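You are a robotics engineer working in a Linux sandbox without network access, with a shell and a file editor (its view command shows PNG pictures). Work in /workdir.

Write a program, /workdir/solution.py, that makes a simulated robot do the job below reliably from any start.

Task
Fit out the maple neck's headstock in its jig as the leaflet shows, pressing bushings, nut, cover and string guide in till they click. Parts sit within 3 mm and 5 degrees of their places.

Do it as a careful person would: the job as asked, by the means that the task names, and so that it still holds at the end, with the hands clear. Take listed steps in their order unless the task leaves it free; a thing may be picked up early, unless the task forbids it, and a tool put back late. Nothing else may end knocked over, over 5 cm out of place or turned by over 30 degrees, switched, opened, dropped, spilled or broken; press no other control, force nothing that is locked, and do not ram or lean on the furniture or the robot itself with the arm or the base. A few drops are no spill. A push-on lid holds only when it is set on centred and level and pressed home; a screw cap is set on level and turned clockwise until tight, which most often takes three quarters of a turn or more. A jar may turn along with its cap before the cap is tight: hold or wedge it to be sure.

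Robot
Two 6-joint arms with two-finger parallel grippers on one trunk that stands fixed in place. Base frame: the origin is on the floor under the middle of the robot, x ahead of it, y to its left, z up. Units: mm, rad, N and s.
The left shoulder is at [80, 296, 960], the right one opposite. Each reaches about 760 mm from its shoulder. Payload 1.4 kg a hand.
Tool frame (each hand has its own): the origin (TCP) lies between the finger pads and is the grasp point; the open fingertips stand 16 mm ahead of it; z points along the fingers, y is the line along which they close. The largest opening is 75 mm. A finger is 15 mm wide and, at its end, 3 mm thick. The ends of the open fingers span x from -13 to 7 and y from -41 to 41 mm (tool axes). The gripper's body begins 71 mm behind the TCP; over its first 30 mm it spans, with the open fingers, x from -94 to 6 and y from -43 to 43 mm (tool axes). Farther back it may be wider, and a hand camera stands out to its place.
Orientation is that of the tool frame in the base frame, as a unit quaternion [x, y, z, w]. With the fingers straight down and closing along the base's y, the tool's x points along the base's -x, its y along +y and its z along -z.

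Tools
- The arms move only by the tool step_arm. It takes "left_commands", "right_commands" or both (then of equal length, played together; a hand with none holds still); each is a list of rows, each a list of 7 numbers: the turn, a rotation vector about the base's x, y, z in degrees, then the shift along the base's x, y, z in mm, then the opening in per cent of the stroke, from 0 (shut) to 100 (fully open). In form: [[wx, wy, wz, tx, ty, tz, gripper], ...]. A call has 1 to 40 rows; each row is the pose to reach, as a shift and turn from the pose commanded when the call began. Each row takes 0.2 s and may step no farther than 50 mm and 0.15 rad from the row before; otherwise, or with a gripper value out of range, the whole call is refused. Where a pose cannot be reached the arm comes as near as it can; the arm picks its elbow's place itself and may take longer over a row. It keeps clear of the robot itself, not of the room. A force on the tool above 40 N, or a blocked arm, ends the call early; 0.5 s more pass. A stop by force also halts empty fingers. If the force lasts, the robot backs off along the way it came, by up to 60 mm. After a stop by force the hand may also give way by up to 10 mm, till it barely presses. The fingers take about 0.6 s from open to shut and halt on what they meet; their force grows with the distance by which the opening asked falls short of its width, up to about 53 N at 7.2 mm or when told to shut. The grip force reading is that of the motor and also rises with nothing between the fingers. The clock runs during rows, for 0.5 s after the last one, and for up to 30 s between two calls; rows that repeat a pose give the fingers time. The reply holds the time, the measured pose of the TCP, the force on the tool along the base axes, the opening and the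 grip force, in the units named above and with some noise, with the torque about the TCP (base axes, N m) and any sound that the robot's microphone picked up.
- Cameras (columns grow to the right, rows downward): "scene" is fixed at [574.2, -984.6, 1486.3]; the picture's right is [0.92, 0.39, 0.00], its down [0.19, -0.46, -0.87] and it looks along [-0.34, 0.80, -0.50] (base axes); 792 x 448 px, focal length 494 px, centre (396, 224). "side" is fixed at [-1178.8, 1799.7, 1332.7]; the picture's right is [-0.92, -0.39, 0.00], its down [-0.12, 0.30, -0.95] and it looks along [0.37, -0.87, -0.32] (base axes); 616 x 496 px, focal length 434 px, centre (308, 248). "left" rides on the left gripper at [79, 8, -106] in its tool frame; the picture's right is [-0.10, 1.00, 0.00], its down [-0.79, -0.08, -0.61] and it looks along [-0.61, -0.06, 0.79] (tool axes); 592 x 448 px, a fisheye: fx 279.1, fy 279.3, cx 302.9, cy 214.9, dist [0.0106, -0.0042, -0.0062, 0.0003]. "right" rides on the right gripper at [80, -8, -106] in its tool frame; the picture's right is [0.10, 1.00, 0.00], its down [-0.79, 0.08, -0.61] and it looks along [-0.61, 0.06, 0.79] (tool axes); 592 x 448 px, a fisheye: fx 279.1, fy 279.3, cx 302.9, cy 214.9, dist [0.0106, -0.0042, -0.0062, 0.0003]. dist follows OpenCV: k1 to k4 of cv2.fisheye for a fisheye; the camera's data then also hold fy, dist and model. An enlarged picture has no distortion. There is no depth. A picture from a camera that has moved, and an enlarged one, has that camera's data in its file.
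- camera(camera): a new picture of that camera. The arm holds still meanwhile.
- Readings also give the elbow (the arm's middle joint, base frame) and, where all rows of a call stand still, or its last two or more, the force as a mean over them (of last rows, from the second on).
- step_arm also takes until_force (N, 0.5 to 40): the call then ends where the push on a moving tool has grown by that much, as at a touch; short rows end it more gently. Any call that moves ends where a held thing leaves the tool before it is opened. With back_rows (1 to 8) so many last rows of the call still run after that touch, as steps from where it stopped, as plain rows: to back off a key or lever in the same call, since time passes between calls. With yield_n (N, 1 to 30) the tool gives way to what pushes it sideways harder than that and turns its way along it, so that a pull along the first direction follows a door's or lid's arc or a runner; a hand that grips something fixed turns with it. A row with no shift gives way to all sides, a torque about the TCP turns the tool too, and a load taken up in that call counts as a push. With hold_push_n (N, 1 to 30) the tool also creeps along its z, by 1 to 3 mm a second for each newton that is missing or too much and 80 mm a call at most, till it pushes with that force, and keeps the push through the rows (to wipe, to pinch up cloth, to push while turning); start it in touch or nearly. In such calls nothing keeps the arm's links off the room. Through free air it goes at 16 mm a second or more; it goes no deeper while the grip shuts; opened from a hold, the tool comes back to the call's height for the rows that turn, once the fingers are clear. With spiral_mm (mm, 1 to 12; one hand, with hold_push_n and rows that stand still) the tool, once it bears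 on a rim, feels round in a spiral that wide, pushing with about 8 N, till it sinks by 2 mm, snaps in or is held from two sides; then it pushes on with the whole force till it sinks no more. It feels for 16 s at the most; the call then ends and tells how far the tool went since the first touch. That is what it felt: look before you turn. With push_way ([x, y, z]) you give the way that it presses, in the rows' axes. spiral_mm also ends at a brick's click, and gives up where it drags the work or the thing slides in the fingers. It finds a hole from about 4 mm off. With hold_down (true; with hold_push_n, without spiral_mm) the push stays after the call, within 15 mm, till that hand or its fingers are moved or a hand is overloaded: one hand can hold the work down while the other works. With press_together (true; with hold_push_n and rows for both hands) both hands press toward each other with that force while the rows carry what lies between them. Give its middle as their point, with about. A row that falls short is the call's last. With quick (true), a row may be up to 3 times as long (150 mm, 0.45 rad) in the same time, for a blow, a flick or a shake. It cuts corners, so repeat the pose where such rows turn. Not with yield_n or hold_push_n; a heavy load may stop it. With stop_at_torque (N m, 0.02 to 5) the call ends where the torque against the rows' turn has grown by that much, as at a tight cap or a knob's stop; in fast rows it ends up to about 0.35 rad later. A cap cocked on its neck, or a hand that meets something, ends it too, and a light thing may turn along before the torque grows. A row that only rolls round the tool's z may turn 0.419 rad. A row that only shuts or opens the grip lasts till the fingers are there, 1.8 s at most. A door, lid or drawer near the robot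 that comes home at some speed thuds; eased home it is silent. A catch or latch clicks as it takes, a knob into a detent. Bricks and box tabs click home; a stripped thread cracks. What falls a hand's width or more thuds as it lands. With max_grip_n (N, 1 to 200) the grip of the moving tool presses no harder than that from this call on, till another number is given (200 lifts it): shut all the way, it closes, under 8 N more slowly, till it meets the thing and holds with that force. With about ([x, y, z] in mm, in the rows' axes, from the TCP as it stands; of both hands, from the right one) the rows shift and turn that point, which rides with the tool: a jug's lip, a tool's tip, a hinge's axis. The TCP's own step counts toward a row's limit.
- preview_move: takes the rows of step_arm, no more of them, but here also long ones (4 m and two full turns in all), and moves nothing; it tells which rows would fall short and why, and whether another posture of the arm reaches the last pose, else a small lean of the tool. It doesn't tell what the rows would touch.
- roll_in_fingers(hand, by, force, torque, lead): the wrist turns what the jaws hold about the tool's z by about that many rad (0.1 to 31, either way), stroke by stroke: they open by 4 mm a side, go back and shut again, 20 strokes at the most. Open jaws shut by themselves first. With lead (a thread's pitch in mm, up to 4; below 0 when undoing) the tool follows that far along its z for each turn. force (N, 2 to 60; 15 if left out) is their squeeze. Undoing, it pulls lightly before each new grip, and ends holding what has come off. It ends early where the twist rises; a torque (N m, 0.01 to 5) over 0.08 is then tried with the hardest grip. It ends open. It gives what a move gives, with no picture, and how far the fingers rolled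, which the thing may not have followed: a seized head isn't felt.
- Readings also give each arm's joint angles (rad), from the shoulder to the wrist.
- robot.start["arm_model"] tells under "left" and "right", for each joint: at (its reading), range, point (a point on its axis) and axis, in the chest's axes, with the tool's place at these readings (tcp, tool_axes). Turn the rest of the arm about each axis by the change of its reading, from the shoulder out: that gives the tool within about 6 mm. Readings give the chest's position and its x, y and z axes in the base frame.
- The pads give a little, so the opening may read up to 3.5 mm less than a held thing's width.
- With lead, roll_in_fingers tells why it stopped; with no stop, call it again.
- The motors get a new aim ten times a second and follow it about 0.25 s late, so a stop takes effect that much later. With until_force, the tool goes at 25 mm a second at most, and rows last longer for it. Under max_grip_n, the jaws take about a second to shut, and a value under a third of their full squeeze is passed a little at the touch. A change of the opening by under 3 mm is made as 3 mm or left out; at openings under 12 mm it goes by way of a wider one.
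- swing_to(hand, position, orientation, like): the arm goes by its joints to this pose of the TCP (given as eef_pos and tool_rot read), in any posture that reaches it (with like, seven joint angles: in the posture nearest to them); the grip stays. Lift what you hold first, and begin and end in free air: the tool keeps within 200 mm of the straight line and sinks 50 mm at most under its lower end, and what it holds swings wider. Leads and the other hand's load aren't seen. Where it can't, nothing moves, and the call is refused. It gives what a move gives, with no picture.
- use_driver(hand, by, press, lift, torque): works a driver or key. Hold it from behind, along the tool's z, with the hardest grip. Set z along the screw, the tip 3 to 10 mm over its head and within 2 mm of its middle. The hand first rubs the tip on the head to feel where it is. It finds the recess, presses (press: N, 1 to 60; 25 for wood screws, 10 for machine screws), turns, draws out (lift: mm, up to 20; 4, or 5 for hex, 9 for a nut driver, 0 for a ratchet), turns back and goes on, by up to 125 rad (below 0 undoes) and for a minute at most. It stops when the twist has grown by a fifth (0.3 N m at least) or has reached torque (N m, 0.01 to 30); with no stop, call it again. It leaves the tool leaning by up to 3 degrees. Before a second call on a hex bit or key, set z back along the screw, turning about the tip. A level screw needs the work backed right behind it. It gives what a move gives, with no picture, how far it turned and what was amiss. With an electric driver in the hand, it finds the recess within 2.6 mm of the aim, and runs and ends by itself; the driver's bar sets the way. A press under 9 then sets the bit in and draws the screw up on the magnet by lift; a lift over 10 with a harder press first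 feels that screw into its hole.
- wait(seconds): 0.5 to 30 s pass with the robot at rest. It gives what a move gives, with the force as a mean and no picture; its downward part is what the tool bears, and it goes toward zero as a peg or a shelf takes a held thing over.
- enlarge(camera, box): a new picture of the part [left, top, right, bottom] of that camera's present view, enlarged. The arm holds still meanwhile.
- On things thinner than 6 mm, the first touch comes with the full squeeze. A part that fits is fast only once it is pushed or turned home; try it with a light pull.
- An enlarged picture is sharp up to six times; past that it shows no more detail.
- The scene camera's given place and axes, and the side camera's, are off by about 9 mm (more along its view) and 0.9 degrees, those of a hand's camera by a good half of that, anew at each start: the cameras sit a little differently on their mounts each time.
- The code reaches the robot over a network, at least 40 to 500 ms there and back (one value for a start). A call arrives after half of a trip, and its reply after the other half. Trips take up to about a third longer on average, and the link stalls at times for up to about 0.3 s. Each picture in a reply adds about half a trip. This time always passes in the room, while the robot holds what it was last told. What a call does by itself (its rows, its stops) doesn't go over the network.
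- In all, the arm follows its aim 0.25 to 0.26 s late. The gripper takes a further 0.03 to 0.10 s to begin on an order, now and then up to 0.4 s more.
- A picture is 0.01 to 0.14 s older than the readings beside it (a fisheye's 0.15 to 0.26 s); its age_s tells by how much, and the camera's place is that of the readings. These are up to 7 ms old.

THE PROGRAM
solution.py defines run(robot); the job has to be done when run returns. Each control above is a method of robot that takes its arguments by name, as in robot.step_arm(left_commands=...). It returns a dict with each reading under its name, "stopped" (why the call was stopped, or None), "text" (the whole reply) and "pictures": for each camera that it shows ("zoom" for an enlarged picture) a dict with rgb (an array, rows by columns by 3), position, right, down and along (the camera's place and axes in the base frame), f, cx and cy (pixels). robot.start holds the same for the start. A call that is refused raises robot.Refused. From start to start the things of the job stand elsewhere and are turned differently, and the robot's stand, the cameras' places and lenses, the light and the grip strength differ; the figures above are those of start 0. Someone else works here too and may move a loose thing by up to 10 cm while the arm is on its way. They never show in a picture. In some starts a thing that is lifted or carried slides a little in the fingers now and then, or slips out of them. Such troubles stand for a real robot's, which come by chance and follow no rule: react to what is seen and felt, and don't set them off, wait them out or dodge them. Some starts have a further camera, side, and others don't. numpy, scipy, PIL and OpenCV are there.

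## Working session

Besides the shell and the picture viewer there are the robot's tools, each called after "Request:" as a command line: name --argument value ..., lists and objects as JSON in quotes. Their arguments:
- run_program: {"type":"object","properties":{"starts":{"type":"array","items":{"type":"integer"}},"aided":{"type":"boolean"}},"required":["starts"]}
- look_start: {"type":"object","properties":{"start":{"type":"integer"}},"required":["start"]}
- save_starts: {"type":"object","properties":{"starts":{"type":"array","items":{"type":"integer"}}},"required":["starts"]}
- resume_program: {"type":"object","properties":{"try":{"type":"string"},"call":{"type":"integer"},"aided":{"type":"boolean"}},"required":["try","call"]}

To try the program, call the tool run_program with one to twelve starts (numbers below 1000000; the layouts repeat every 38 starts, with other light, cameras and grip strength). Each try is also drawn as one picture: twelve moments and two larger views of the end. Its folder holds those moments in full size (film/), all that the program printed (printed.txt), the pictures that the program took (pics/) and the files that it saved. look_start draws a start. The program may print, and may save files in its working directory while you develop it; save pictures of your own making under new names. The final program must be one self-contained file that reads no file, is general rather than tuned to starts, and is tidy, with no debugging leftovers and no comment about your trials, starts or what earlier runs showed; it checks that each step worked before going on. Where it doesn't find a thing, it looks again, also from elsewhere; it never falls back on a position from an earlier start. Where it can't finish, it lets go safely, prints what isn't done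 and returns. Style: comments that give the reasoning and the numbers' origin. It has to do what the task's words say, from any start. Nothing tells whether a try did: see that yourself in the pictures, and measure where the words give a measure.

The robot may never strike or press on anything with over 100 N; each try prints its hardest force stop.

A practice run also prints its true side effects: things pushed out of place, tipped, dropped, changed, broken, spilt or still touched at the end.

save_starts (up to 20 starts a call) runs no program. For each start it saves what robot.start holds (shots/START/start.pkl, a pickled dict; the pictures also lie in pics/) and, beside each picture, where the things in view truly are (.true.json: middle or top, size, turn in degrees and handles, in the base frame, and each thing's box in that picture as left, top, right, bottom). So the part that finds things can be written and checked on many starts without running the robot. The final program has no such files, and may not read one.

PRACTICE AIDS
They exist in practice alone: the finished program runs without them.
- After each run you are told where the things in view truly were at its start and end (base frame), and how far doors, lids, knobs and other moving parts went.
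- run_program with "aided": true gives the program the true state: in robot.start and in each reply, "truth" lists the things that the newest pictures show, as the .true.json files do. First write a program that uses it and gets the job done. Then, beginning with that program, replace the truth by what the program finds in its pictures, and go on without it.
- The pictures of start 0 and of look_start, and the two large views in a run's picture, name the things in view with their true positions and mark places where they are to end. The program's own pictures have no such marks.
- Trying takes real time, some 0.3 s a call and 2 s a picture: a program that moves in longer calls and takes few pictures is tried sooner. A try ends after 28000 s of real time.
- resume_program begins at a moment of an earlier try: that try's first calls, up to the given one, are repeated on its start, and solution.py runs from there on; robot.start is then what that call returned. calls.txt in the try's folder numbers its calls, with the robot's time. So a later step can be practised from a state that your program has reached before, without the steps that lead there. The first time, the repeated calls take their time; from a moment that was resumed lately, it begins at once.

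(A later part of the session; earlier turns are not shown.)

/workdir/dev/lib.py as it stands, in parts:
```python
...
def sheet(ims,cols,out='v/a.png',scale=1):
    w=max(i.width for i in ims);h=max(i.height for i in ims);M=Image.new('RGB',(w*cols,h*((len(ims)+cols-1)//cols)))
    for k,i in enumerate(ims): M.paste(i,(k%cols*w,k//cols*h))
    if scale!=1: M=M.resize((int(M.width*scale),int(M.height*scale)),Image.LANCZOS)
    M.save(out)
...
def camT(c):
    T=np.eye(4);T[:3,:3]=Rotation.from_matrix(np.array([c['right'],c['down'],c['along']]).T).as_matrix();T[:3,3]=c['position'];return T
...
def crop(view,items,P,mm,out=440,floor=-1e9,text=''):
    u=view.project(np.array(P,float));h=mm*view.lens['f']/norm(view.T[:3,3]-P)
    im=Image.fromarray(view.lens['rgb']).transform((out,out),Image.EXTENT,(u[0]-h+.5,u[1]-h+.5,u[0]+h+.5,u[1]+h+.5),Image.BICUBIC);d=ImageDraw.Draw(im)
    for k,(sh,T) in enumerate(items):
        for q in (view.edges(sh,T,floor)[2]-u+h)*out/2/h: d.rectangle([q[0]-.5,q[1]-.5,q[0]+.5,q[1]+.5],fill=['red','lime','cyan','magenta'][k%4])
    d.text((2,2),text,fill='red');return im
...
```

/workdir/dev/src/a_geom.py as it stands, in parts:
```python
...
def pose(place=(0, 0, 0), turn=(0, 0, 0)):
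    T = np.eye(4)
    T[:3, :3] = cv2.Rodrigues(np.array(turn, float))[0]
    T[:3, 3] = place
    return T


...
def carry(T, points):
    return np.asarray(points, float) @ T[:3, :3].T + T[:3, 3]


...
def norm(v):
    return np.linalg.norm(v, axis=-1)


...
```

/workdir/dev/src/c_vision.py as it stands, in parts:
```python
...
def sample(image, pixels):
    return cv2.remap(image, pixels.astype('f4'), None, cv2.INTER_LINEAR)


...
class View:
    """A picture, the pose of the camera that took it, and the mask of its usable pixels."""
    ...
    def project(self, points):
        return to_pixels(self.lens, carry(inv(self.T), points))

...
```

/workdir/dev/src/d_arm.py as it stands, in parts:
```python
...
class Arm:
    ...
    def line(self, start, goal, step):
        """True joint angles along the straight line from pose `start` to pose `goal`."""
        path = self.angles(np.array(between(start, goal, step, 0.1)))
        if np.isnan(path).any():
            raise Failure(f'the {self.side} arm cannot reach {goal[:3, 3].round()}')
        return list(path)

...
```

```bash
cd /workdir/dev; cat src/e_world.py; echo ------; cat x2.py; echo ------; cat x1.py; echo -----; cat x4.py; echo ------; cat lib.py
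```

```text
# --------------------------------------------------------------------------- the bench and its landmarks

def around(point, radius):
    """The corners of an octahedron, to tell a camera which space to take in."""
    return np.asarray(point) + radius * np.vstack([np.eye(3), -np.eye(3)])


def turned(T, point, angles):
    """T turned about the vertical through `point`, by each of the angles (degrees)."""
    return [shift(*point) @ spin(z=angle) @ shift(*-np.asarray(point)) @ T for angle in angles]


class Landmark:
    """A thing that lies level on the bench and whose pose is part of the calibration."""

    def __init__(self, calibration, shape, T, height_spread=0.3):
        self.calibration, self.shape, self.name = calibration, shape, len(calibration.value)
        self.anchor = shift(T[0, 3], T[1, 3], BENCH) @ spin(z=yaw_of(T))
        calibration.add(self.name, np.zeros(6), (100, 100, height_spread, 0.0005, 0.001, 0.3))

    @property
    def T(self):
        return self.anchor @ nudge(self.calibration.value[self.name])

    def sighted(self, view, fit):
        """Feed a fit to the calibration. Gives how far off it stays, in standard deviations."""
        seen = inv(view.T) @ fit.T
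        # What the arm's model leaves out: about 0.3 mm and 1.5 mrad at the fingertips.
        tips = inv(fit.T) @ view.tool
        spread = np.array([six_of(tips @ nudge(row) @ inv(tips)) for row in np.diag([0.3] * 3 + [0.0015] * 3)])
        covariance = np.linalg.inv(fit.info + np.diag([1e-4] * 3 + [1] * 3)) + spread.T @ spread
        return self.calibration.observe([view.arm.side, self.name],
                                        functools.partial(self.miss, view.arm, view.state, seen), covariance)

    def miss(self, arm, state, seen):
        return six_of(inv(arm.camera(state) @ seen) @ self.T)


def locate(shape, view, T, point, reach, swing, heights=(0,)):
    """Find a flat landmark near pose T: within `reach` mm at `point`, and `swing` degrees."""
    fits = []
    for height in heights:
        poses = turned(shift(z=height) @ T, point, np.linspace(-swing, swing, 2 * int(swing / 1.5) + 1))
        guess, score = search(shape, view, poses, reach, 1.5 if reach > 30 else 1.0)
        fits.append((score, guess))
    fits = [fit_about(shape, [view], guess, point, (10, 10, 10, 0.06, 0.06, 0.06), 3.5 if len(heights) > 1 else 2.0)
            for _, guess in sorted(fits, key=lambda f: -f[0])[:2]]
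    return max(fits, key=lambda fit: fit.support)


def fit_about(shape, views, T, point, spread, reach):
    return Fit(shape, views, T, spread, reach, frame=shift(*point))

------
def viewpoint(point,tilt,yaw,back,side=0):
    return hand_at(point,tilt,yaw)@shift(-22,side,-back)
def run(robot):
    cal=Calibration();arms={s:Arm(robot,s,cal) for s in ('right','left')};R_,L_=arms['right'],arms['left']
    R_.swing(R_.angles(hand_at((350,-250,950),5)));L_.swing(L_.angles(hand_at((350,300,950),5)))
    R_.run([R_.q_aim])
    v=hide_fingers(R_.look(),8)
    T,sc=search(NECK,v,[shift(350,-250,740)@spin(z=a) for a in np.arange(-10,10.1,1.)],220,2.0);print(s6(T),sc)
    p=carry(T,(0,20,14));R_.move(viewpoint(p,5,0,150))
    v=hide_fingers(R_.look(around(p,110)),8)
    f=locate(NECK,v,T,p,40,6,(-24,-16,-8,0,8,16,24));print(s6(f.T),f.support,f.count)
    neck=Landmark(cal,NECK,f.T);print(neck.sighted(v,f))
    def sight(arm,mark,pt,tilt,yaw,back,reach=15,heights=(0,),rad=90):
        p=carry(mark.T,pt);G=viewpoint(p,tilt,yaw,back)
        if arm.room(G)<0.05: print('skip',pt,tilt,yaw);return
        arm.move(G);v=hide_fingers(arm.look(around(p,rad)),8)
        f=locate(mark.shape,v,mark.T,p,reach,9 if reach>30 else 3,heights);e=carry(f.T,pt)-p
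        print(arm.side,pt,tilt,yaw,'err',e,np.degrees(gap(mark.T,f.T)[3:]),'%.2f'%f.support,f.count,'chi %.1f'%(mark.sighted(v,f) if f.support>.68 else -1))
    for a in (((0,20,14),25,-45,90),((0,20,14),0,50,80),((0,80,14),30,0,70),((0,100,14),15,80,80),((0,20,14),10,-80,80)): sight(R_,neck,*a)
    R_.move(hand_at((450,-280,920),20));v=hide_fingers(R_.look(),8)
    f=R_.sight_fingers();print('fingers',s6(f.T),f.support,f.count)
    T,sc=search(JIG,v,[shift(neck.T[0,3]+210,-250,740)@spin(z=a) for a in np.arange(-6,6.1,2.)],180,2.0);print('jig',s6(T),sc)
    jig=Landmark(cal,JIG,T,1.0)
    for a in ((20,0,90),(35,-35,80),(30,40,80),(30,0,50),(10,0,70)): sight(R_,jig,(0,0,22),*a,rad=75)
    print('jig',s6(jig.T),'neck',s6(neck.T))
    R_.move(hand_at((neck.T[0,3]+60,jig.T[1,3],900),10))
    f=R_.sight_fingers();print('fingers',s6(f.T),f.support,f.count)
    checkpoint((cal,R_,L_,neck,jig,robot.start['truth']),'cal')
------

def viewpoint(point,tilt,yaw,back,side=0):
    return hand_at(point,tilt,yaw)@shift(-22,side,-back)
def run(robot):
    cal=Calibration();arms={s:Arm(robot,s,cal) for s in ('right','left')};R_,L_=arms['right'],arms['left']
    R_.swing(R_.angles(hand_at((350,-250,950),5)));L_.swing(L_.angles(hand_at((350,300,950),5)))
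    R_.run([R_.q_aim])
    v=R_.hide_fingers(R_.look(),8)
    T,sc=search(NECK,v,[shift(350,-250,740)@spin(z=a) for a in np.arange(-10,10.1,1.)],220,2.0);print(s6(T),sc)
    p=carry(T,(0,20,14));R_.move(viewpoint(p,5,0,150))
    v=R_.hide_fingers(R_.look(around(p,110)),8)
    f=locate(NECK,v,T,p,40,6,(-24,-16,-8,0,8,16,24));print(s6(f.T),f.support,f.count)
    neck=Landmark(cal,NECK,f.T);print(neck.sighted(v,f))
    def sight(arm,mark,pt,tilt,yaw,back,reach=15,heights=(0,),rad=90):
        p=carry(mark.T,pt);G=viewpoint(p,tilt,yaw,back)
        if arm.room(G)<0.05: print('skip',pt,tilt,yaw);return
        arm.move(G);v=arm.hide_fingers(arm.look(around(p,rad)),8)
        f=locate(mark.shape,v,mark.T,p,reach,9 if reach>30 else 3,heights);e=carry(f.T,pt)-p
        print(arm.side,pt,tilt,yaw,'err',e,np.degrees(gap(mark.T,f.T)[3:]),'%.2f'%f.support,f.count,'chi %.1f'%(mark.sighted(v,f) if f.support>.68 else -1),'land',gap(G,v.tool)[:3] if 0 else '')
    for a in (((0,20,14),25,-45,90),((0,20,14),0,50,80),((0,80,14),30,0,70),((0,100,14),15,80,80),((0,20,14),10,-80,80)): sight(R_,neck,*a)
    R_.move(hand_at((450,-280,920),20));v=R_.hide_fingers(R_.look(),8)
    T,sc=search(JIG,v,[shift(neck.T[0,3]+210,-250,740)@spin(z=a) for a in np.arange(-6,6.1,2.)],180,2.0);print('jig',s6(T),sc)
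    jig=Landmark(cal,JIG,T,1.0)
    for a in ((20,0,90),(35,-35,80),(30,40,80),(30,0,50),(10,0,70)): sight(R_,jig,(0,0,22),*a,rad=75)
    print('jig',s6(jig.T),'neck',s6(neck.T))
    sight(L_,neck,(0,500,26),5,0,150,45,(-24,-16,-8,0,8,16,24),120)
    for a in (((0,500,26),25,-45,90),((0,480,26),0,50,80),((0,430,26),30,0,70),((0,480,26),10,-80,80),((0,280,26),20,-40,80),((0,260,26),30,0,70)): sight(L_,neck,*a)
    for s in arms: print(s,(cal.value[s]*np.r_[[1000]*18,1,1,1,1e3,1e3,1e3,1,1,1,1e3,1e3,1e3]).reshape(5,6).round(1).tolist())
    print([round(float(norm(s[1]())),1) for s in cal.sightings])
    def shots(arm,p,rad,views):
        for t,y,b in views:
            G=viewpoint(p,t,y,b)
            if arm.room(G)<0.05: continue
            H=arm.tool();H[2,3]=max(H[2,3],860);G2=G.copy();G2[2,3]=max(G2[2,3],860)
            arm.move(H,G2,G);v=arm.look(around(p,rad));_LOG.setdefault('shots',[]).append((v.n,p))
    for a in arms.values():
        a.move(hand_at((neck.T[0,3]+30,(-380 if a is R_ else 380),900),0))
        for w in (75,40,8):
            a.grip(w);a.run([a.q_aim]*2)
            if w>30:
                for s in (-1,1): a.look(around(carry(a.tool(),(0,s*(w/2+3),-3)),32))
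            else: a.look(around(carry(a.tool(),(0,0,-3)),32))
        a.grip(75)
    tr={t['name']:np.array(t['centre'],float) for t in robot.start['truth']}
    vs=[(0,0,70),(35,0,60),(30,50,60),(30,-50,60),(10,90,70)]
    shots(L_,(tr['white string nut']+tr['silver string guide'])/2,40,vs)
    shots(L_,tr['truss rod cover']+[0,20,0],42,vs)
    shots(L_,tr['truss rod cover']+[0,110,0],40,vs[:4])
    shots(L_,carry(jig.T,(0,538,35)),60,[(15,0,90),(30,0,70),(30,50,80),(30,-50,80)])
    L_.move(hand_at((350,380,900),0))
    shots(R_,carry(neck.T,(0,112,24)),35,[(0,0,60),(30,0,60),(30,50,60),(30,-50,60),(0,90,60),(0,-80,60)])
    _LOG['cal']=cal.value;_LOG['mount']={s:a.camera_mount() for s,a in arms.items()};_LOG['neck']=neck.T;_LOG['jig']=jig.T
-----
K=np.array([80,80,80,10,10,10.])
def grasp(h,depth,tilt,yaw):
    s,c=np.sin(np.radians(tilt)),np.cos(np.radians(tilt));px=-.8+4*s
    pz=14.3-(depth-max((5.85-px)*s,(-7.4-px)*s))/c
    return hand_at((0,0,h),tilt,yaw)@shift(-px,0,-pz)
def trim(A,goal,point,tol=.25,tries=5,lead=0):
    "wrist-only trimming"
    for k in range(tries+1):
        T=A.tool();J=A.forward(A.q)[1];p=carry(T,point);Jp=J[:3]+np.cross(J[3:].T,p-T[:3,3]).T
        e=carry(goal,point)-p
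        if lead: e=e-Jp[:,1]*(e[2]+lead)/Jp[2,1]
        yaw=gap(T,goal)[5];print('    trim',e,'%.2f'%np.degrees(yaw))
        if k==tries or (norm(e[:2])<tol and abs(yaw)<.012): break
        d=np.zeros(6);d[3:]=np.linalg.solve(np.vstack([Jp[:2,3:],J[5,3:]]),np.r_[e[:2],yaw])
        go=np.abs(d)>[9,9,9,.0008,.0008,.008]
        q=A.q_aim.copy();sense=np.sign(d);now=A.q+A.slip(*A.state());A.sense=np.where(go,sense,A.sense)
        want=now+d-A.slip(A.q,A.sense)+A.FRICTION*sense
        q[go]=want[go];A.run([q,q])
def push(A,force,rows=4,hold=2,**k):
    J=A.forward(A.q)[1];q=A.q+J[:3].T@np.array(force)/1000/K
    return A.run([A.q_aim+(q-A.q_aim)*min(1,(i+1)/rows) for i in range(rows+hold)],**k)
def lower(A,dz):
    J=A.forward(A.q)[1];q=A.q_aim.copy();q[1]=A.q[1]-dz/J[2,1]+A.FRICTION[1]-A.DROOP[1];A.sense[1]=1
    q[3:]=A.q[3:]
    A.run([A.q_aim+(q-A.q_aim)*min(1,(i+1)/3) for i in range(5)])
def up(T,z): return shift(z=z)@T
def run(robot):
    cal,A,L_,neck,jig,truth=restore(robot,'/workdir/runs/015_start5/ck_cal.pkl')
    off=np.array([6,0,0]);heads=[t for t in truth if 'head' in t['name']]
    for t,(hx,hy),miss in zip(heads,HOLES,[(0,0),(0,0),(1.2,0),(0,1.2),(2,0),(0,2.5)]):
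        H=shift(*(np.array(t['centre'])+off)[:2],740)@spin(z=t['yaw']+90)@shift(x=-13)
        goal=jig.T@shift(hx,hy,POCKET)@spin(z=0 if hx>0 else 180)
        best=max(((min(A.room(H@g),A.room(goal@g),A.room(up(goal@g,60)),.4)-tl*.003-abs(wrap(yaw_of(goal)+yw))*.001,tl,yw) for tl in (0,10,20,30) for yw in range(0,360,15) for g in [grasp(28,8,tl,yw)]))
        print('head',t['centre'],best)
        if best[0]<0: continue
        g=grasp(28,8,*best[1:]);A.opening=30
        here=A.tool();here[2,3]=860;G=H@g;G2=G.copy();G2[2,3]=860
        A.move(here,G2,up(G,40))
        v=hide_fingers(A.look(around(carry(H,(8,0,20)),42)))
        T,sc=search(HEAD,v,turned(H,H[:3,3],np.arange(-10,11,5)),12,.6,741);f=Fit(HEAD,[v],T,(3,3,.3,.01,.01,.1),1.5,741);H=f.T;print('  found',s6(H),'%.2f %.2f %d'%(sc,f.support,f.count))
        G=H@g;A.move(up(G,22),G,step=8);print('  landed',gap(G,A.tool())[:3])
        A.grip(0);print('  width',A.width,A.reply['right_grasp_force'],gap(G,A.tool())[:3]);held=inv(A.tool())@H
        here=A.tool();here[2,3]=845;G=goal@inv(held);G2=G.copy();G2[2,3]=845
        A.move(up(A.tool(),15),here,G2,up(G,25),step=20);A.move(up(G,9),step=6)
        v=hide_fingers(A.look(around(carry(A.tool()@held,(0,0,15)),42)))
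        f=Fit(HEAD,[v],v.tool@held,(1.5,1.5,.5,.05,.05,.1),2.);print('  held',s6(inv(v.tool@held)@f.T),'%.2f %d'%(f.support,f.count));held=inv(v.tool)@f.T
        v.cover(HEAD,f.T);fj=Fit(JIG,[v],jig.T,(1,1,.3,.003,.003,.005),1.);print('  jig',s6(inv(jig.T)@fj.T),'%.2f %d'%(fj.support,fj.count))
        goal=shift(*miss)@fj.T@inv(jig.T)@goal;G=goal@inv(held);print('  off',s6(inv(goal)@A.tool()@held))
        trim(A,G,held[:3,3],lead=5)
        lower(A,(A.tool()@held)[2,3]-goal[2,3]-3);print('  lowered',s6(inv(goal)@A.tool()@held),A.reply['right_mean force'])
        push(A,(0,0,-6));print('  pushed',s6(inv(goal)@A.tool()@held),A.reply['right_mean force'])
        if (A.tool()@held)[2,3]-goal[2,3]>2:
            A.look(around(carry(A.tool()@held,(0,0,15)),42))
            A.run([A.q_aim]*4,hold_push_n=8,spiral_mm=4,push_way=[0,0,-1]);print('  spiral',s6(inv(goal)@A.tool()@held),A.reply['time_s']);A.swing(A.q)
        else: A.run([A.q])
        A.grip(20);A.move(up(A.tool(),30),step=8);A.look(around(carry(goal,(0,0,15)),42))
------
import sys,glob,pickle,os,json,time
from PIL import Image,ImageDraw
for _f in sorted(glob.glob('/workdir/dev/src/*.py')): exec(compile(open(_f).read(),_f,'exec'))
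np.set_printoptions(precision=2,suppress=True,linewidth=170)
def overlay(view,items,text='',floor=-1e9,out=None):
    a=np.array(view.lens['rgb']);a=np.where(view.clear[...,None]>0,a,(a*0.6+[0,0,70]).astype('u1'))
    im=Image.fromarray(a.astype('u1'));d=ImageDraw.Draw(im)
    for k,(sh,T) in enumerate(items):
        for u in view.edges(sh,T,floor)[2]: d.rectangle([u[0],u[1],u[0]+1,u[1]+1],fill=['red','lime','cyan','magenta'][k%4])
    d.text((3,3),text,fill='red')
    return im
def sheet(ims,cols,out='v/a.png',scale=1):
    w=max(i.width for i in ims);h=max(i.height for i in ims);M=Image.new('RGB',(w*cols,h*((len(ims)+cols-1)//cols)))
    for k,i in enumerate(ims): M.paste(i,(k%cols*w,k//cols*h))
    if scale!=1: M=M.resize((int(M.width*scale),int(M.height*scale)),Image.LANCZOS)
    M.save(out)
def sfm_views():
    st,V,X=pickle.load(open('/workdir/dev/sfm3.pkl','rb'));Q,t,s=pickle.load(open('/workdir/dev/align.pkl','rb'))
    for v in V:
        T=np.eye(4);T[:3,3]=s*Q@v['P']+t;T[:3,:3]=Q@v['Rt'];v['T']=T
    return st,V
def camT(c):
    T=np.eye(4);T[:3,:3]=Rotation.from_matrix(np.array([c['right'],c['down'],c['along']]).T).as_matrix();T[:3,3]=c['position'];return T
def show6(T): s=six_of(T);return np.r_[s[:3],np.degrees(s[3:])]
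from scipy.optimize import least_squares
from scipy.spatial import cKDTree
def measure(build,p0,views,fixed=(),reaches=(1.5,1,.6,.4,.3),floor=-1e9,quiet=False,sig=None):
    """build(p) -> list of (shape,T) or per-view list via callable; refines parameters"""
    names=[k for k in p0 if k not in fixed];x=np.array([p0[k] for k in names],float);x00=x.copy()
    P=lambda x:type('P',(),{**p0,**dict(zip(names,x))})
    def contours(x):
        items=build(P(x));out=[]
        for i,v in enumerate(views):
            it=items(i) if callable(items) else items
            e=[(v.edges(sh,T,floor),T) for sh,T in it]
            out.append((np.vstack([a[2] for a,T in e]),np.vstack([a[3] for a,T in e]),np.vstack([a[1] for a,T in e]),np.concatenate([v.lens['f']/carry(inv(v.T)@T,a[0])[:,2] for a,T in e])))
        return out
    for rg in reaches:
        M=[]
        for v,(px,n,tone,sc) in zip(views,contours(x)):
            if len(px)<3: M.append(None);continue
            d,s=find_edges(v,px,n,tone,np.maximum(rg*sc,2));ok=s>0.06
            M.append((px[ok]+d[ok,None]*n[ok],px[ok],n[ok],sc[ok]))
        def res(x):
            r=[]
            for m,(px,n,tone,sc) in zip(M,contours(x)):
                if m is None or not len(m[0]): continue
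                j=cKDTree(np.c_[px,n*8]).query(np.c_[m[1],m[2]*8])[1]
                nn=unit(n[j]+m[2]);r.append(((m[0]-px[j])*nn).sum(1)/m[3]*np.minimum(1,m[3]/5))
            return np.concatenate(r)
        r0=res(x);J=np.array([np.clip((res(x+0.05*e)-res(x-0.05*e))/0.1,-30,30) for e in np.eye(len(x))]).T;dx=np.zeros(len(x))
        for _ in range(10):
            w=1/(1+((r0+J@dx)/(rg/3))**2)**2;H=J.T@(J*w[:,None])+0.05*np.eye(len(x));dx=-np.linalg.solve(H,J.T@(r0*w)+0.05*(x-x00))
        x=x+dx
    sd=np.sqrt(np.diag(np.linalg.inv(H)))*0.15
    if not quiet: print(len(r0),'pts med %.3f'%np.median(np.abs(r0+J@dx)),' '.join('%s=%.2f%s'%(k,v,'(%.1f)'%s if s>0.1 else '') for k,v,s in zip(names,x,sd)))
    return P(x)
def crop(view,items,P,mm,out=440,floor=-1e9,text=''):
    u=view.project(np.array(P,float));h=mm*view.lens['f']/norm(view.T[:3,3]-P)
    im=Image.fromarray(view.lens['rgb']).transform((out,out),Image.EXTENT,(u[0]-h+.5,u[1]-h+.5,u[0]+h+.5,u[1]+h+.5),Image.BICUBIC);d=ImageDraw.Draw(im)
    for k,(sh,T) in enumerate(items):
        for q in (view.edges(sh,T,floor)[2]-u+h)*out/2/h: d.rectangle([q[0]-.5,q[1]-.5,q[0]+.5,q[1]+.5],fill=['red','lime','cyan','magenta'][k%4])
    d.text((2,2),text,fill='red');return im
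class Run:
    def __init__(s,n):
        s.dir=n if os.path.isdir(str(n)) else sorted(glob.glob('/workdir/runs/%03d_*'%int(n)))[0]
        s.log=pickle.load(open(s.dir+'/log.pkl','rb'))
        fs=[f for f in sorted(glob.glob(s.dir+'/pics/*.png'),key=lambda f:int(os.path.basename(f).split('_')[0])) if not os.path.basename(f).startswith('000_')]
        s.info={v['n']:v for v in s.log['views']};s.files={}
        k=max(0,len(fs)-len(s.log['views']))
        for v in s.log['views']:
            if k<len(fs): s.files[v['n']]=fs[k];k+=1
    def view(s,n,hide=None):
        v=s.info[n];w=View(dict(v['lens'],rgb=np.array(Image.open(s.files[n]).convert('RGB'))),v['T']);w.tool=v['tool'];w.width=v['width'];w.n=n;w.side=v['side'];w.state=v['state']
        if hide is not None: hide_fingers(w,hide)
        return w
    def fits(s,lo=0,hi=1e9): return [f for f in s.log['notes'] if f['kind']=='fit' and lo<=f['views'][-1]<=hi]
    def show(s,lo,hi,cols=4,scale=.75,hide=1.5,out='v/a.png'):
        ims=[]
        for n in s.info:
            if lo<=n<=hi:
                fs=[f for f in s.fits(n,n) if f['shape']!='?']
                best={}
                for f in fs: best[f['shape'],tuple((f['T'][:2,3]/15).round())]=f
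                ims.append(overlay(s.view(n,hide),[(globals()[f['shape']],f['T']) for f in best.values()],'%d '%n+' '.join('%s %.2f/%d'%(f['shape'],f['support'],f['count']) for f in best.values())))
        sheet(ims,cols,out,scale)
```

View /workdir/start0/pics/000_scene.png

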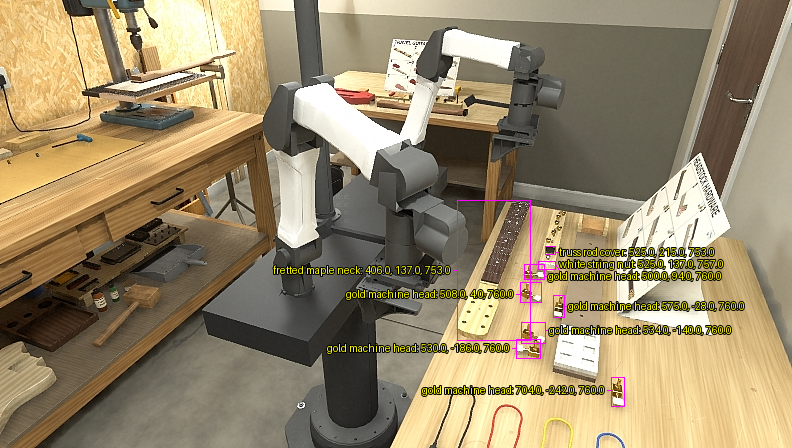

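```bash
cd /workdir; ls runs shots; ls runs/015_start5 runs/015_start5/pics | head -50; python3 - <<'E'
import json,glob
for s in (0,5):
    f=sorted(glob.glob(f'shots/{s}/pics/*scene.true.json'))[0]
    for t in json.load(open(f)): print(t)
    print()
E
```

```text
runs:
002_start1
003_start0
004_start0
005_start0
006_start0
007_start0
007_start1
008_start0
009_start5
010_start0
011_start0
012_start0
013_start5
014_start15
014_start5
015_start0
015_start5
016_start5
017_start5
018_start5
019_start5
020_start5
021_start5

shots:
0
1
10
11
12
13
14
15
16
17
18
19
2
3
4
5
6
7
8
9
runs/015_start5:
calls.txt
ck_cal.pkl
film
film.png
log.pkl
pics
printed.txt
solution.py

runs/015_start5/pics:
000_left.json
000_left.png
000_right.json
000_right.png
000_scene.json
000_scene.png
000_side.json
000_side.png
004_right.json
004_right.png
007_zoom.json
007_zoom.png
009_zoom.json
009_zoom.png
012_zoom.json
012_zoom.png
014_zoom.json
014_zoom.png
017_zoom.json
017_zoom.png
020_zoom.json
020_zoom.png
022_right.json
022_right.png
023_zoom.json
023_zoom.png
026_zoom.json
026_zoom.png
028_zoom.json
028_zoom.png
031_zoom.json
031_zoom.png
033_zoom.json
033_zoom.png
035_zoom.json
035_zoom.png
038_zoom.json
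038_zoom.png
time_s
things

time_s
things
```

```bash
cd /workdir; python3 - <<'E'
import json,glob,pickle
for s in (0,5):
    seen={}
    for f in sorted(glob.glob(f'shots/{s}/pics/*.true.json')):
        for t in json.load(open(f))['things']: seen[(t['name'],tuple(t.get('centre',t.get('top',[]))))]=t
    for t in seen.values(): print({k:v for k,v in t.items() if k!='box'})
    print()
E
cat runs/015_start5/printed.txt; cat dev/tab.py
```

```text
{'name': 'fretted maple neck', 'centre': [406.0, 137.0, 753.0], 'size': [646.0, 72.0, 27.0], 'yaw': -90.0, 'tilt': 0, 'foot_top_z': [740.0, 767.0]}
{'name': 'gold machine head', 'centre': [500.0, 94.0, 760.0], 'size': [18.0, 48.0, 40.0], 'yaw': -75.0, 'tilt': 0, 'foot_top_z': [740.0, 780.0]}
{'name': 'gold machine head', 'centre': [508.0, 4.0, 760.0], 'size': [18.0, 48.0, 40.0], 'yaw': -113.0, 'tilt': 0, 'foot_top_z': [740.0, 780.0]}
{'name': 'gold machine head', 'centre': [575.0, -28.0, 760.0], 'size': [18.0, 48.0, 40.0], 'yaw': 179.0, 'tilt': 0, 'foot_top_z': [740.0, 780.0]}
{'name': 'gold machine head', 'centre': [534.0, -140.0, 760.0], 'size': [18.0, 48.0, 40.0], 'yaw': -105.0, 'tilt': 0, 'foot_top_z': [740.0, 780.0]}
{'name': 'gold machine head', 'centre': [704.0, -242.0, 760.0], 'size': [18.0, 48.0, 40.0], 'yaw': -175.0, 'tilt': 0, 'foot_top_z': [740.0, 780.0]}
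{'name': 'gold machine head', 'centre': [530.0, -186.0, 760.0], 'size': [18.0, 48.0, 40.0], 'yaw': 97.0, 'tilt': 0, 'foot_top_z': [740.0, 780.0]}
{'name': 'gold bushing', 'centre': [537.0, 444.0, 757.0], 'size': [14.0, 14.0, 11.0], 'yaw': -85.0, 'tilt': 0, 'foot_top_z': [752.0, 763.0]}
{'name': 'gold bushing', 'centre': [525.0, 413.0, 757.0], 'size': [14.0, 14.0, 11.0], 'yaw': -90.0, 'tilt': 0, 'foot_top_z': [752.0, 763.0]}
{'name': 'gold bushing', 'centre': [525.0, 376.0, 757.0], 'size': [14.0, 14.0, 11.0], 'yaw': -90.0, 'tilt': 0, 'foot_top_z': [752.0, 763.0]}
{'name': 'gold bushing', 'centre': [535.0, 343.0, 757.0], 'size': [14.0, 14.0, 11.0], 'yaw': -84.0, 'tilt': 0, 'foot_top_z': [752.0, 763.0]}
{'name': 'gold bushing', 'centre': [523.0, 311.0, 757.0], 'size': [14.0, 14.0, 11.0], 'yaw': -77.0, 'tilt': 0, 'foot_top_z': [752.0, 763.0]}
{'name': 'gold bushing', 'centre': [514.0, 262.0, 757.0], 'size': [14.0, 14.0, 11.0], 'yaw': -92.0, 'tilt': 0, 'foot_top_z': [752.0, 763.0]}
{'name': 'truss rod cover', 'centre': [525.0, 215.0, 753.0], 'size': [30.0, 24.0, 11.0], 'yaw': -90.0, 'tilt': 0, 'foot_top_z': [748.0, 759.0]}
{'name': 'silver string guide', 'centre': [525.0, 173.0, 753.0], 'size': [12.0, 12.0, 19.0], 'yaw': -90.0, 'tilt': 0, 'foot_top_z': [744.0, 763.0]}
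{'name': 'white string nut', 'centre': [525.0, 137.0, 757.0], 'size': [6.0, 43.0, 11.0], 'yaw': -90.0, 'tilt': 0, 'foot_top_z': [752.0, 763.0]}

{'name': 'fretted maple neck', 'centre': [307.0, 2.0, 753.0], 'size': [646.0, 72.0, 27.0], 'yaw': -90.0, 'tilt': 0, 'foot_top_z': [740.0, 767.0]}
{'name': 'gold machine head', 'centre': [445.0, -334.0, 760.0], 'size': [18.0, 48.0, 40.0], 'yaw': -18.0, 'tilt': 0, 'foot_top_z': [740.0, 780.0]}
{'name': 'gold machine head', 'centre': [453.0, -18.0, 760.0], 'size': [18.0, 48.0, 40.0], 'yaw': 96.0, 'tilt': 0, 'foot_top_z': [740.0, 780.0]}
{'name': 'gold machine head', 'centre': [395.0, -259.0, 760.0], 'size': [18.0, 48.0, 40.0], 'yaw': -86.0, 'tilt': 0, 'foot_top_z': [740.0, 780.0]}
{'name': 'gold machine head', 'centre': [392.0, -187.0, 760.0], 'size': [18.0, 48.0, 40.0], 'yaw': 165.0, 'tilt': 0, 'foot_top_z': [740.0, 780.0]}
{'name': 'gold machine head', 'centre': [401.0, -122.0, 760.0], 'size': [18.0, 48.0, 40.0], 'yaw': -62.0, 'tilt': 0, 'foot_top_z': [740.0, 780.0]}
{'name': 'gold machine head', 'centre': [469.0, -120.0, 760.0], 'size': [18.0, 48.0, 40.0], 'yaw': -167.0, 'tilt': 0, 'foot_top_z': [740.0, 780.0]}
{'name': 'gold bushing', 'centre': [430.0, 362.0, 757.0], 'size': [14.0, 14.0, 11.0], 'yaw': -78.0, 'tilt': 0, 'foot_top_z': [752.0, 763.0]}
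{'name': 'gold bushing', 'centre': [430.0, 326.0, 757.0], 'size': [14.0, 14.0, 11.0], 'yaw': -86.0, 'tilt': 0, 'foot_top_z': [752.0, 763.0]}
{'name': 'gold bushing', 'centre': [418.0, 292.0, 757.0], 'size': [14.0, 14.0, 11.0], 'yaw': -94.0, 'tilt': 0, 'foot_top_z': [752.0, 763.0]}
{'name': 'gold bushing', 'centre': [418.0, 246.0, 757.0], 'size': [14.0, 14.0, 11.0], 'yaw': -94.0, 'tilt': 0, 'foot_top_z': [752.0, 763.0]}
{'name': 'gold bushing', 'centre': [419.0, 209.0, 757.0], 'size': [14.0, 14.0, 11.0], 'yaw': -96.0, 'tilt': 0, 'foot_top_z': [752.0, 763.0]}
{'name': 'gold bushing', 'centre': [415.0, 155.0, 757.0], 'size': [14.0, 14.0, 11.0], 'yaw': -96.0, 'tilt': 0, 'foot_top_z': [752.0, 763.0]}
{'name': 'truss rod cover', 'centre': [425.0, 115.0, 753.0], 'size': [30.0, 24.0, 11.0], 'yaw': -90.0, 'tilt': 0, 'foot_top_z': [748.0, 759.0]}
{'name': 'silver string guide', 'centre': [425.0, 73.0, 753.0], 'size': [12.0, 12.0, 19.0], 'yaw': -90.0, 'tilt': 0, 'foot_top_z': [744.0, 763.0]}
{'name': 'white string nut', 'centre': [425.0, 37.0, 757.0], 'size': [6.0, 43.0, 11.0], 'yaw': -90.0, 'tilt': 0, 'foot_top_z': [752.0, 763.0]}

[ 296. -258.  740.    0.    0.    0.] 0.82209694
[ 295.49 -258.83  742.61   -0.93    2.14   -0.06] 0.9973118279569892 372
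0.055327570949634926
right (0, 20, 14) 25 -45 err [ 2.26  8.14 -2.28] [ 0.59 -0.13 -0.11] 1.00 350 chi 0.3
right (0, 20, 14) 0 50 err [-1.4   1.46  0.09] [ 0.18  0.46 -0.03] 1.00 335 chi 0.7
right (0, 80, 14) 30 0 err [-1.07  0.53  0.1 ] [ 0.41 -0.02 -0.02] 0.99 321 chi 0.4
right (0, 100, 14) 15 80 err [0.8  1.57 0.12] [ 0.28 -0.03 -0.  ] 0.96 280 chi 1.3
right (0, 20, 14) 10 -80 err [-0.21 -1.32 -0.04] [ 0.19  0.08 -0.25] 1.00 350 chi 1.7
fingers [ 0.09 -0.59  0.31  0.07  0.   -0.31] 0.7697594501718213 291
jig [ 528.78 -252.    740.      0.      0.      0.  ] 0.7013711
right (0, 0, 22) 20 0 err [ 0.23  0.54 -0.25] [-0.12  0.02  0.13] 0.98 530 chi 0.5
right (0, 0, 22) 35 -35 err [ 0.17 -0.65  0.3 ] [-0.08 -0.12  0.02] 0.98 517 chi 1.2
right (0, 0, 22) 30 40 err [-0.01  0.24  0.14] [0.1  0.16 0.16] 0.96 520 chi 1.2
right (0, 0, 22) 30 0 err [ 0.37 -0.54 -0.13] [ 0.06 -0.06 -0.01] 0.95 521 chi 1.4
right (0, 0, 22) 10 0 err [ 0.44  0.36 -0.03] [ 0.1   0.02 -0.04] 0.97 519 chi 1.0
jig [ 529.48 -252.62  739.99   -0.01   -0.01    0.05] neck [ 312.99 -252.62  740.      0.01    0.01    0.44]
fingers [ 0.   -0.02  0.02  0.08  0.    0.06] 0.7689655172413793 290
== checkpoint cal call 31
calls 31 pics 15 real 25 s cpu 5 s
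import json,glob,pickle,numpy as np
for s in range(20):
    seen={}
    for f in glob.glob(f'shots/{s}/pics/*.true.json'):
        for t in json.load(open(f))['things']:
            seen[(t['name'],tuple(t['centre']))]=t
    st=pickle.load(open(f'shots/{s}/start.pkl','rb'))
    print('==',s,'L',st['left_eef_pos'],'R',st['right_eef_pos'],'scene',st['pictures']['scene']['position'],list(st['pictures']))
    by={}
    for (n,c),t in seen.items(): by.setdefault(n,[]).append(t)
    for n,l in by.items():
        print('  ',n[-12:],l[0]['size'],' '.join('(%d,%d,%d|%d%s)'%(*t['centre'],t['yaw'],'' if not t['tilt'] else ' T%d'%t['tilt']) for t in l))
```

View /workdir/runs/015_start5/pics/022_right.png

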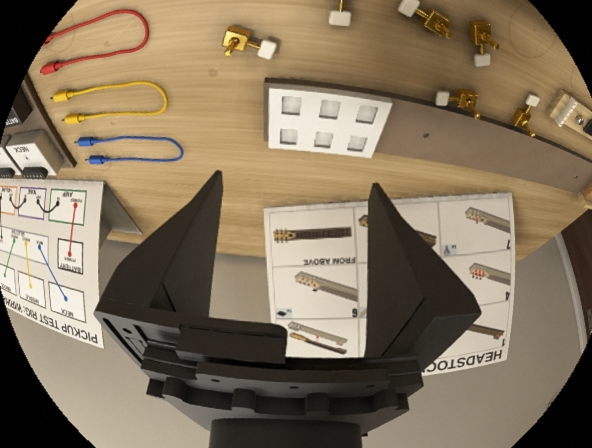

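```bash
cd /workdir; cat > dev/t.py <<'E'
exec(open('dev/lib.py').read())
import pickle
ims=[]
for s in (0,5,15,12):
    st=pickle.load(open(f'shots/{s}/start.pkl','rb'))
    tr={t['name']:t['centre'] for f in glob.glob(f'shots/{s}/pics/*.true.json') for t in json.load(open(f))['things']}
    c=tr['truss rod cover'];jig=np.array([c[0]+100,c[1]-368])
    p=st['pictures']['scene'];v=View(p,camT(p))
    x,y=np.meshgrid(np.arange(-400,300,1.)+jig[0],np.arange(-400,800,1.)+jig[1],indexing='ij')
    im=Image.fromarray(sample(p['rgb'],v.project(np.dstack([x,y,x*0+740]))));d=ImageDraw.Draw(im)
    for k in range(-400,300,100): d.line([0,k+400,15,k+400],fill='red');d.text((16,k+400),str(k),fill='red')
    for k in range(-400,800,100): d.text((k+400,0),str(k),fill='red')
    ims.append(im)
sheet(ims,2,scale=.7)
E
python3 dev/t.py; ls runs/014_start5/pics | wc -l; ls runs/0{03,04,05,06,07,08}_start0/pics | grep -v json | tr '\n' ' ' | cut -c1-1500
```

```text
112
runs/003_start0/pics: 000_left.png 000_right.png 000_scene.png 000_side.png 001_zoom.png 002_zoom.png 003_zoom.png 005_left.png 007_left.png 008_zoom.png  runs/004_start0/pics: 000_left.png 000_right.png 000_scene.png 000_side.png 002_left.png 003_zoom.png 004_zoom.png 005_zoom.png 006_zoom.png 007_zoom.png 008_zoom.png 009_zoom.png 010_zoom.png 011_zoom.png  runs/005_start0/pics: 000_left.png 000_right.png 000_scene.png 000_side.png 004_left.png  runs/006_start0/pics: 000_left.png 000_right.png 000_scene.png 000_side.png 002_left.png 003_zoom.png 004_zoom.png 005_zoom.png 007_left.png 008_zoom.png 009_zoom.png 010_zoom.png 012_left.png 013_zoom.png 014_zoom.png 015_zoom.png 016_zoom.png 019_left.png 020_zoom.png 022_left.png 024_right.png 025_zoom.png 026_zoom.png 028_zoom.png 030_right.png 031_zoom.png 032_zoom.png 034_right.png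 035_zoom.png  runs/007_start0/pics: 000_left.png 000_right.png 000_scene.png 000_side.png  runs/008_start0/pics: 000_left.png 000_right.png 000_scene.png 000_side.png 
```

View /workdir/v/a.png

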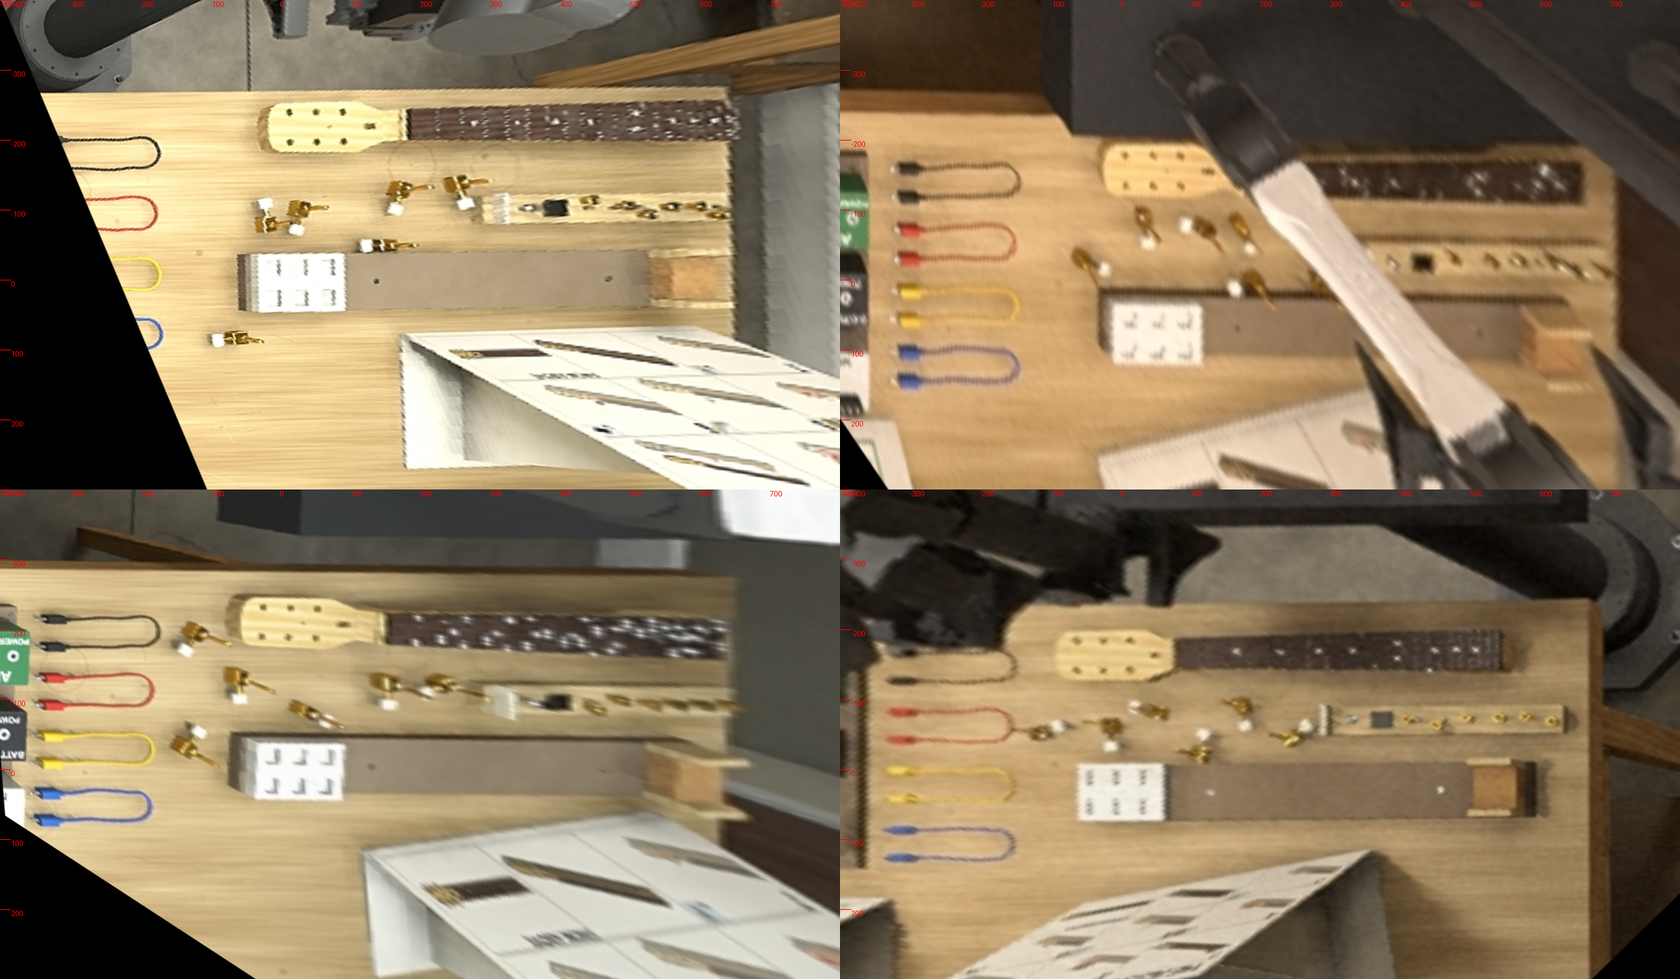

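```bash
cd /workdir; cat > dev/t.py <<'E'
exec(open('dev/lib.py').read())
import pickle
ims=[]
for s in range(20):
    st=pickle.load(open(f'shots/{s}/start.pkl','rb'))
    p=st['pictures']['scene'];v=View(p,camT(p))
    for side in ('right',):
        T=pose(st[side+'_eef_pos'],Rotation.from_quat(st[side+'_tool_rot']).as_rotvec())
        pts=carry(T,[(0,0,0),(79,0,-106),(0,0,-71),(-94,0,-71)])
        im=crop(v,[],carry(T,(10,0,-80)),150,330,text=str(s));d=ImageDraw.Draw(im)
        u=v.project(carry(T,(10,0,-80)));h=150*p['f']/norm(v.T[:3,3]-carry(T,(10,0,-80)))
        for q in (v.project(pts)-u+h)*330/2/h: d.ellipse([q[0]-2,q[1]-2,q[0]+2,q[1]+2],fill='red')
        ims.append(im)
sheet(ims,5)
E
python3 dev/t.py
```

```text
(no output)
```

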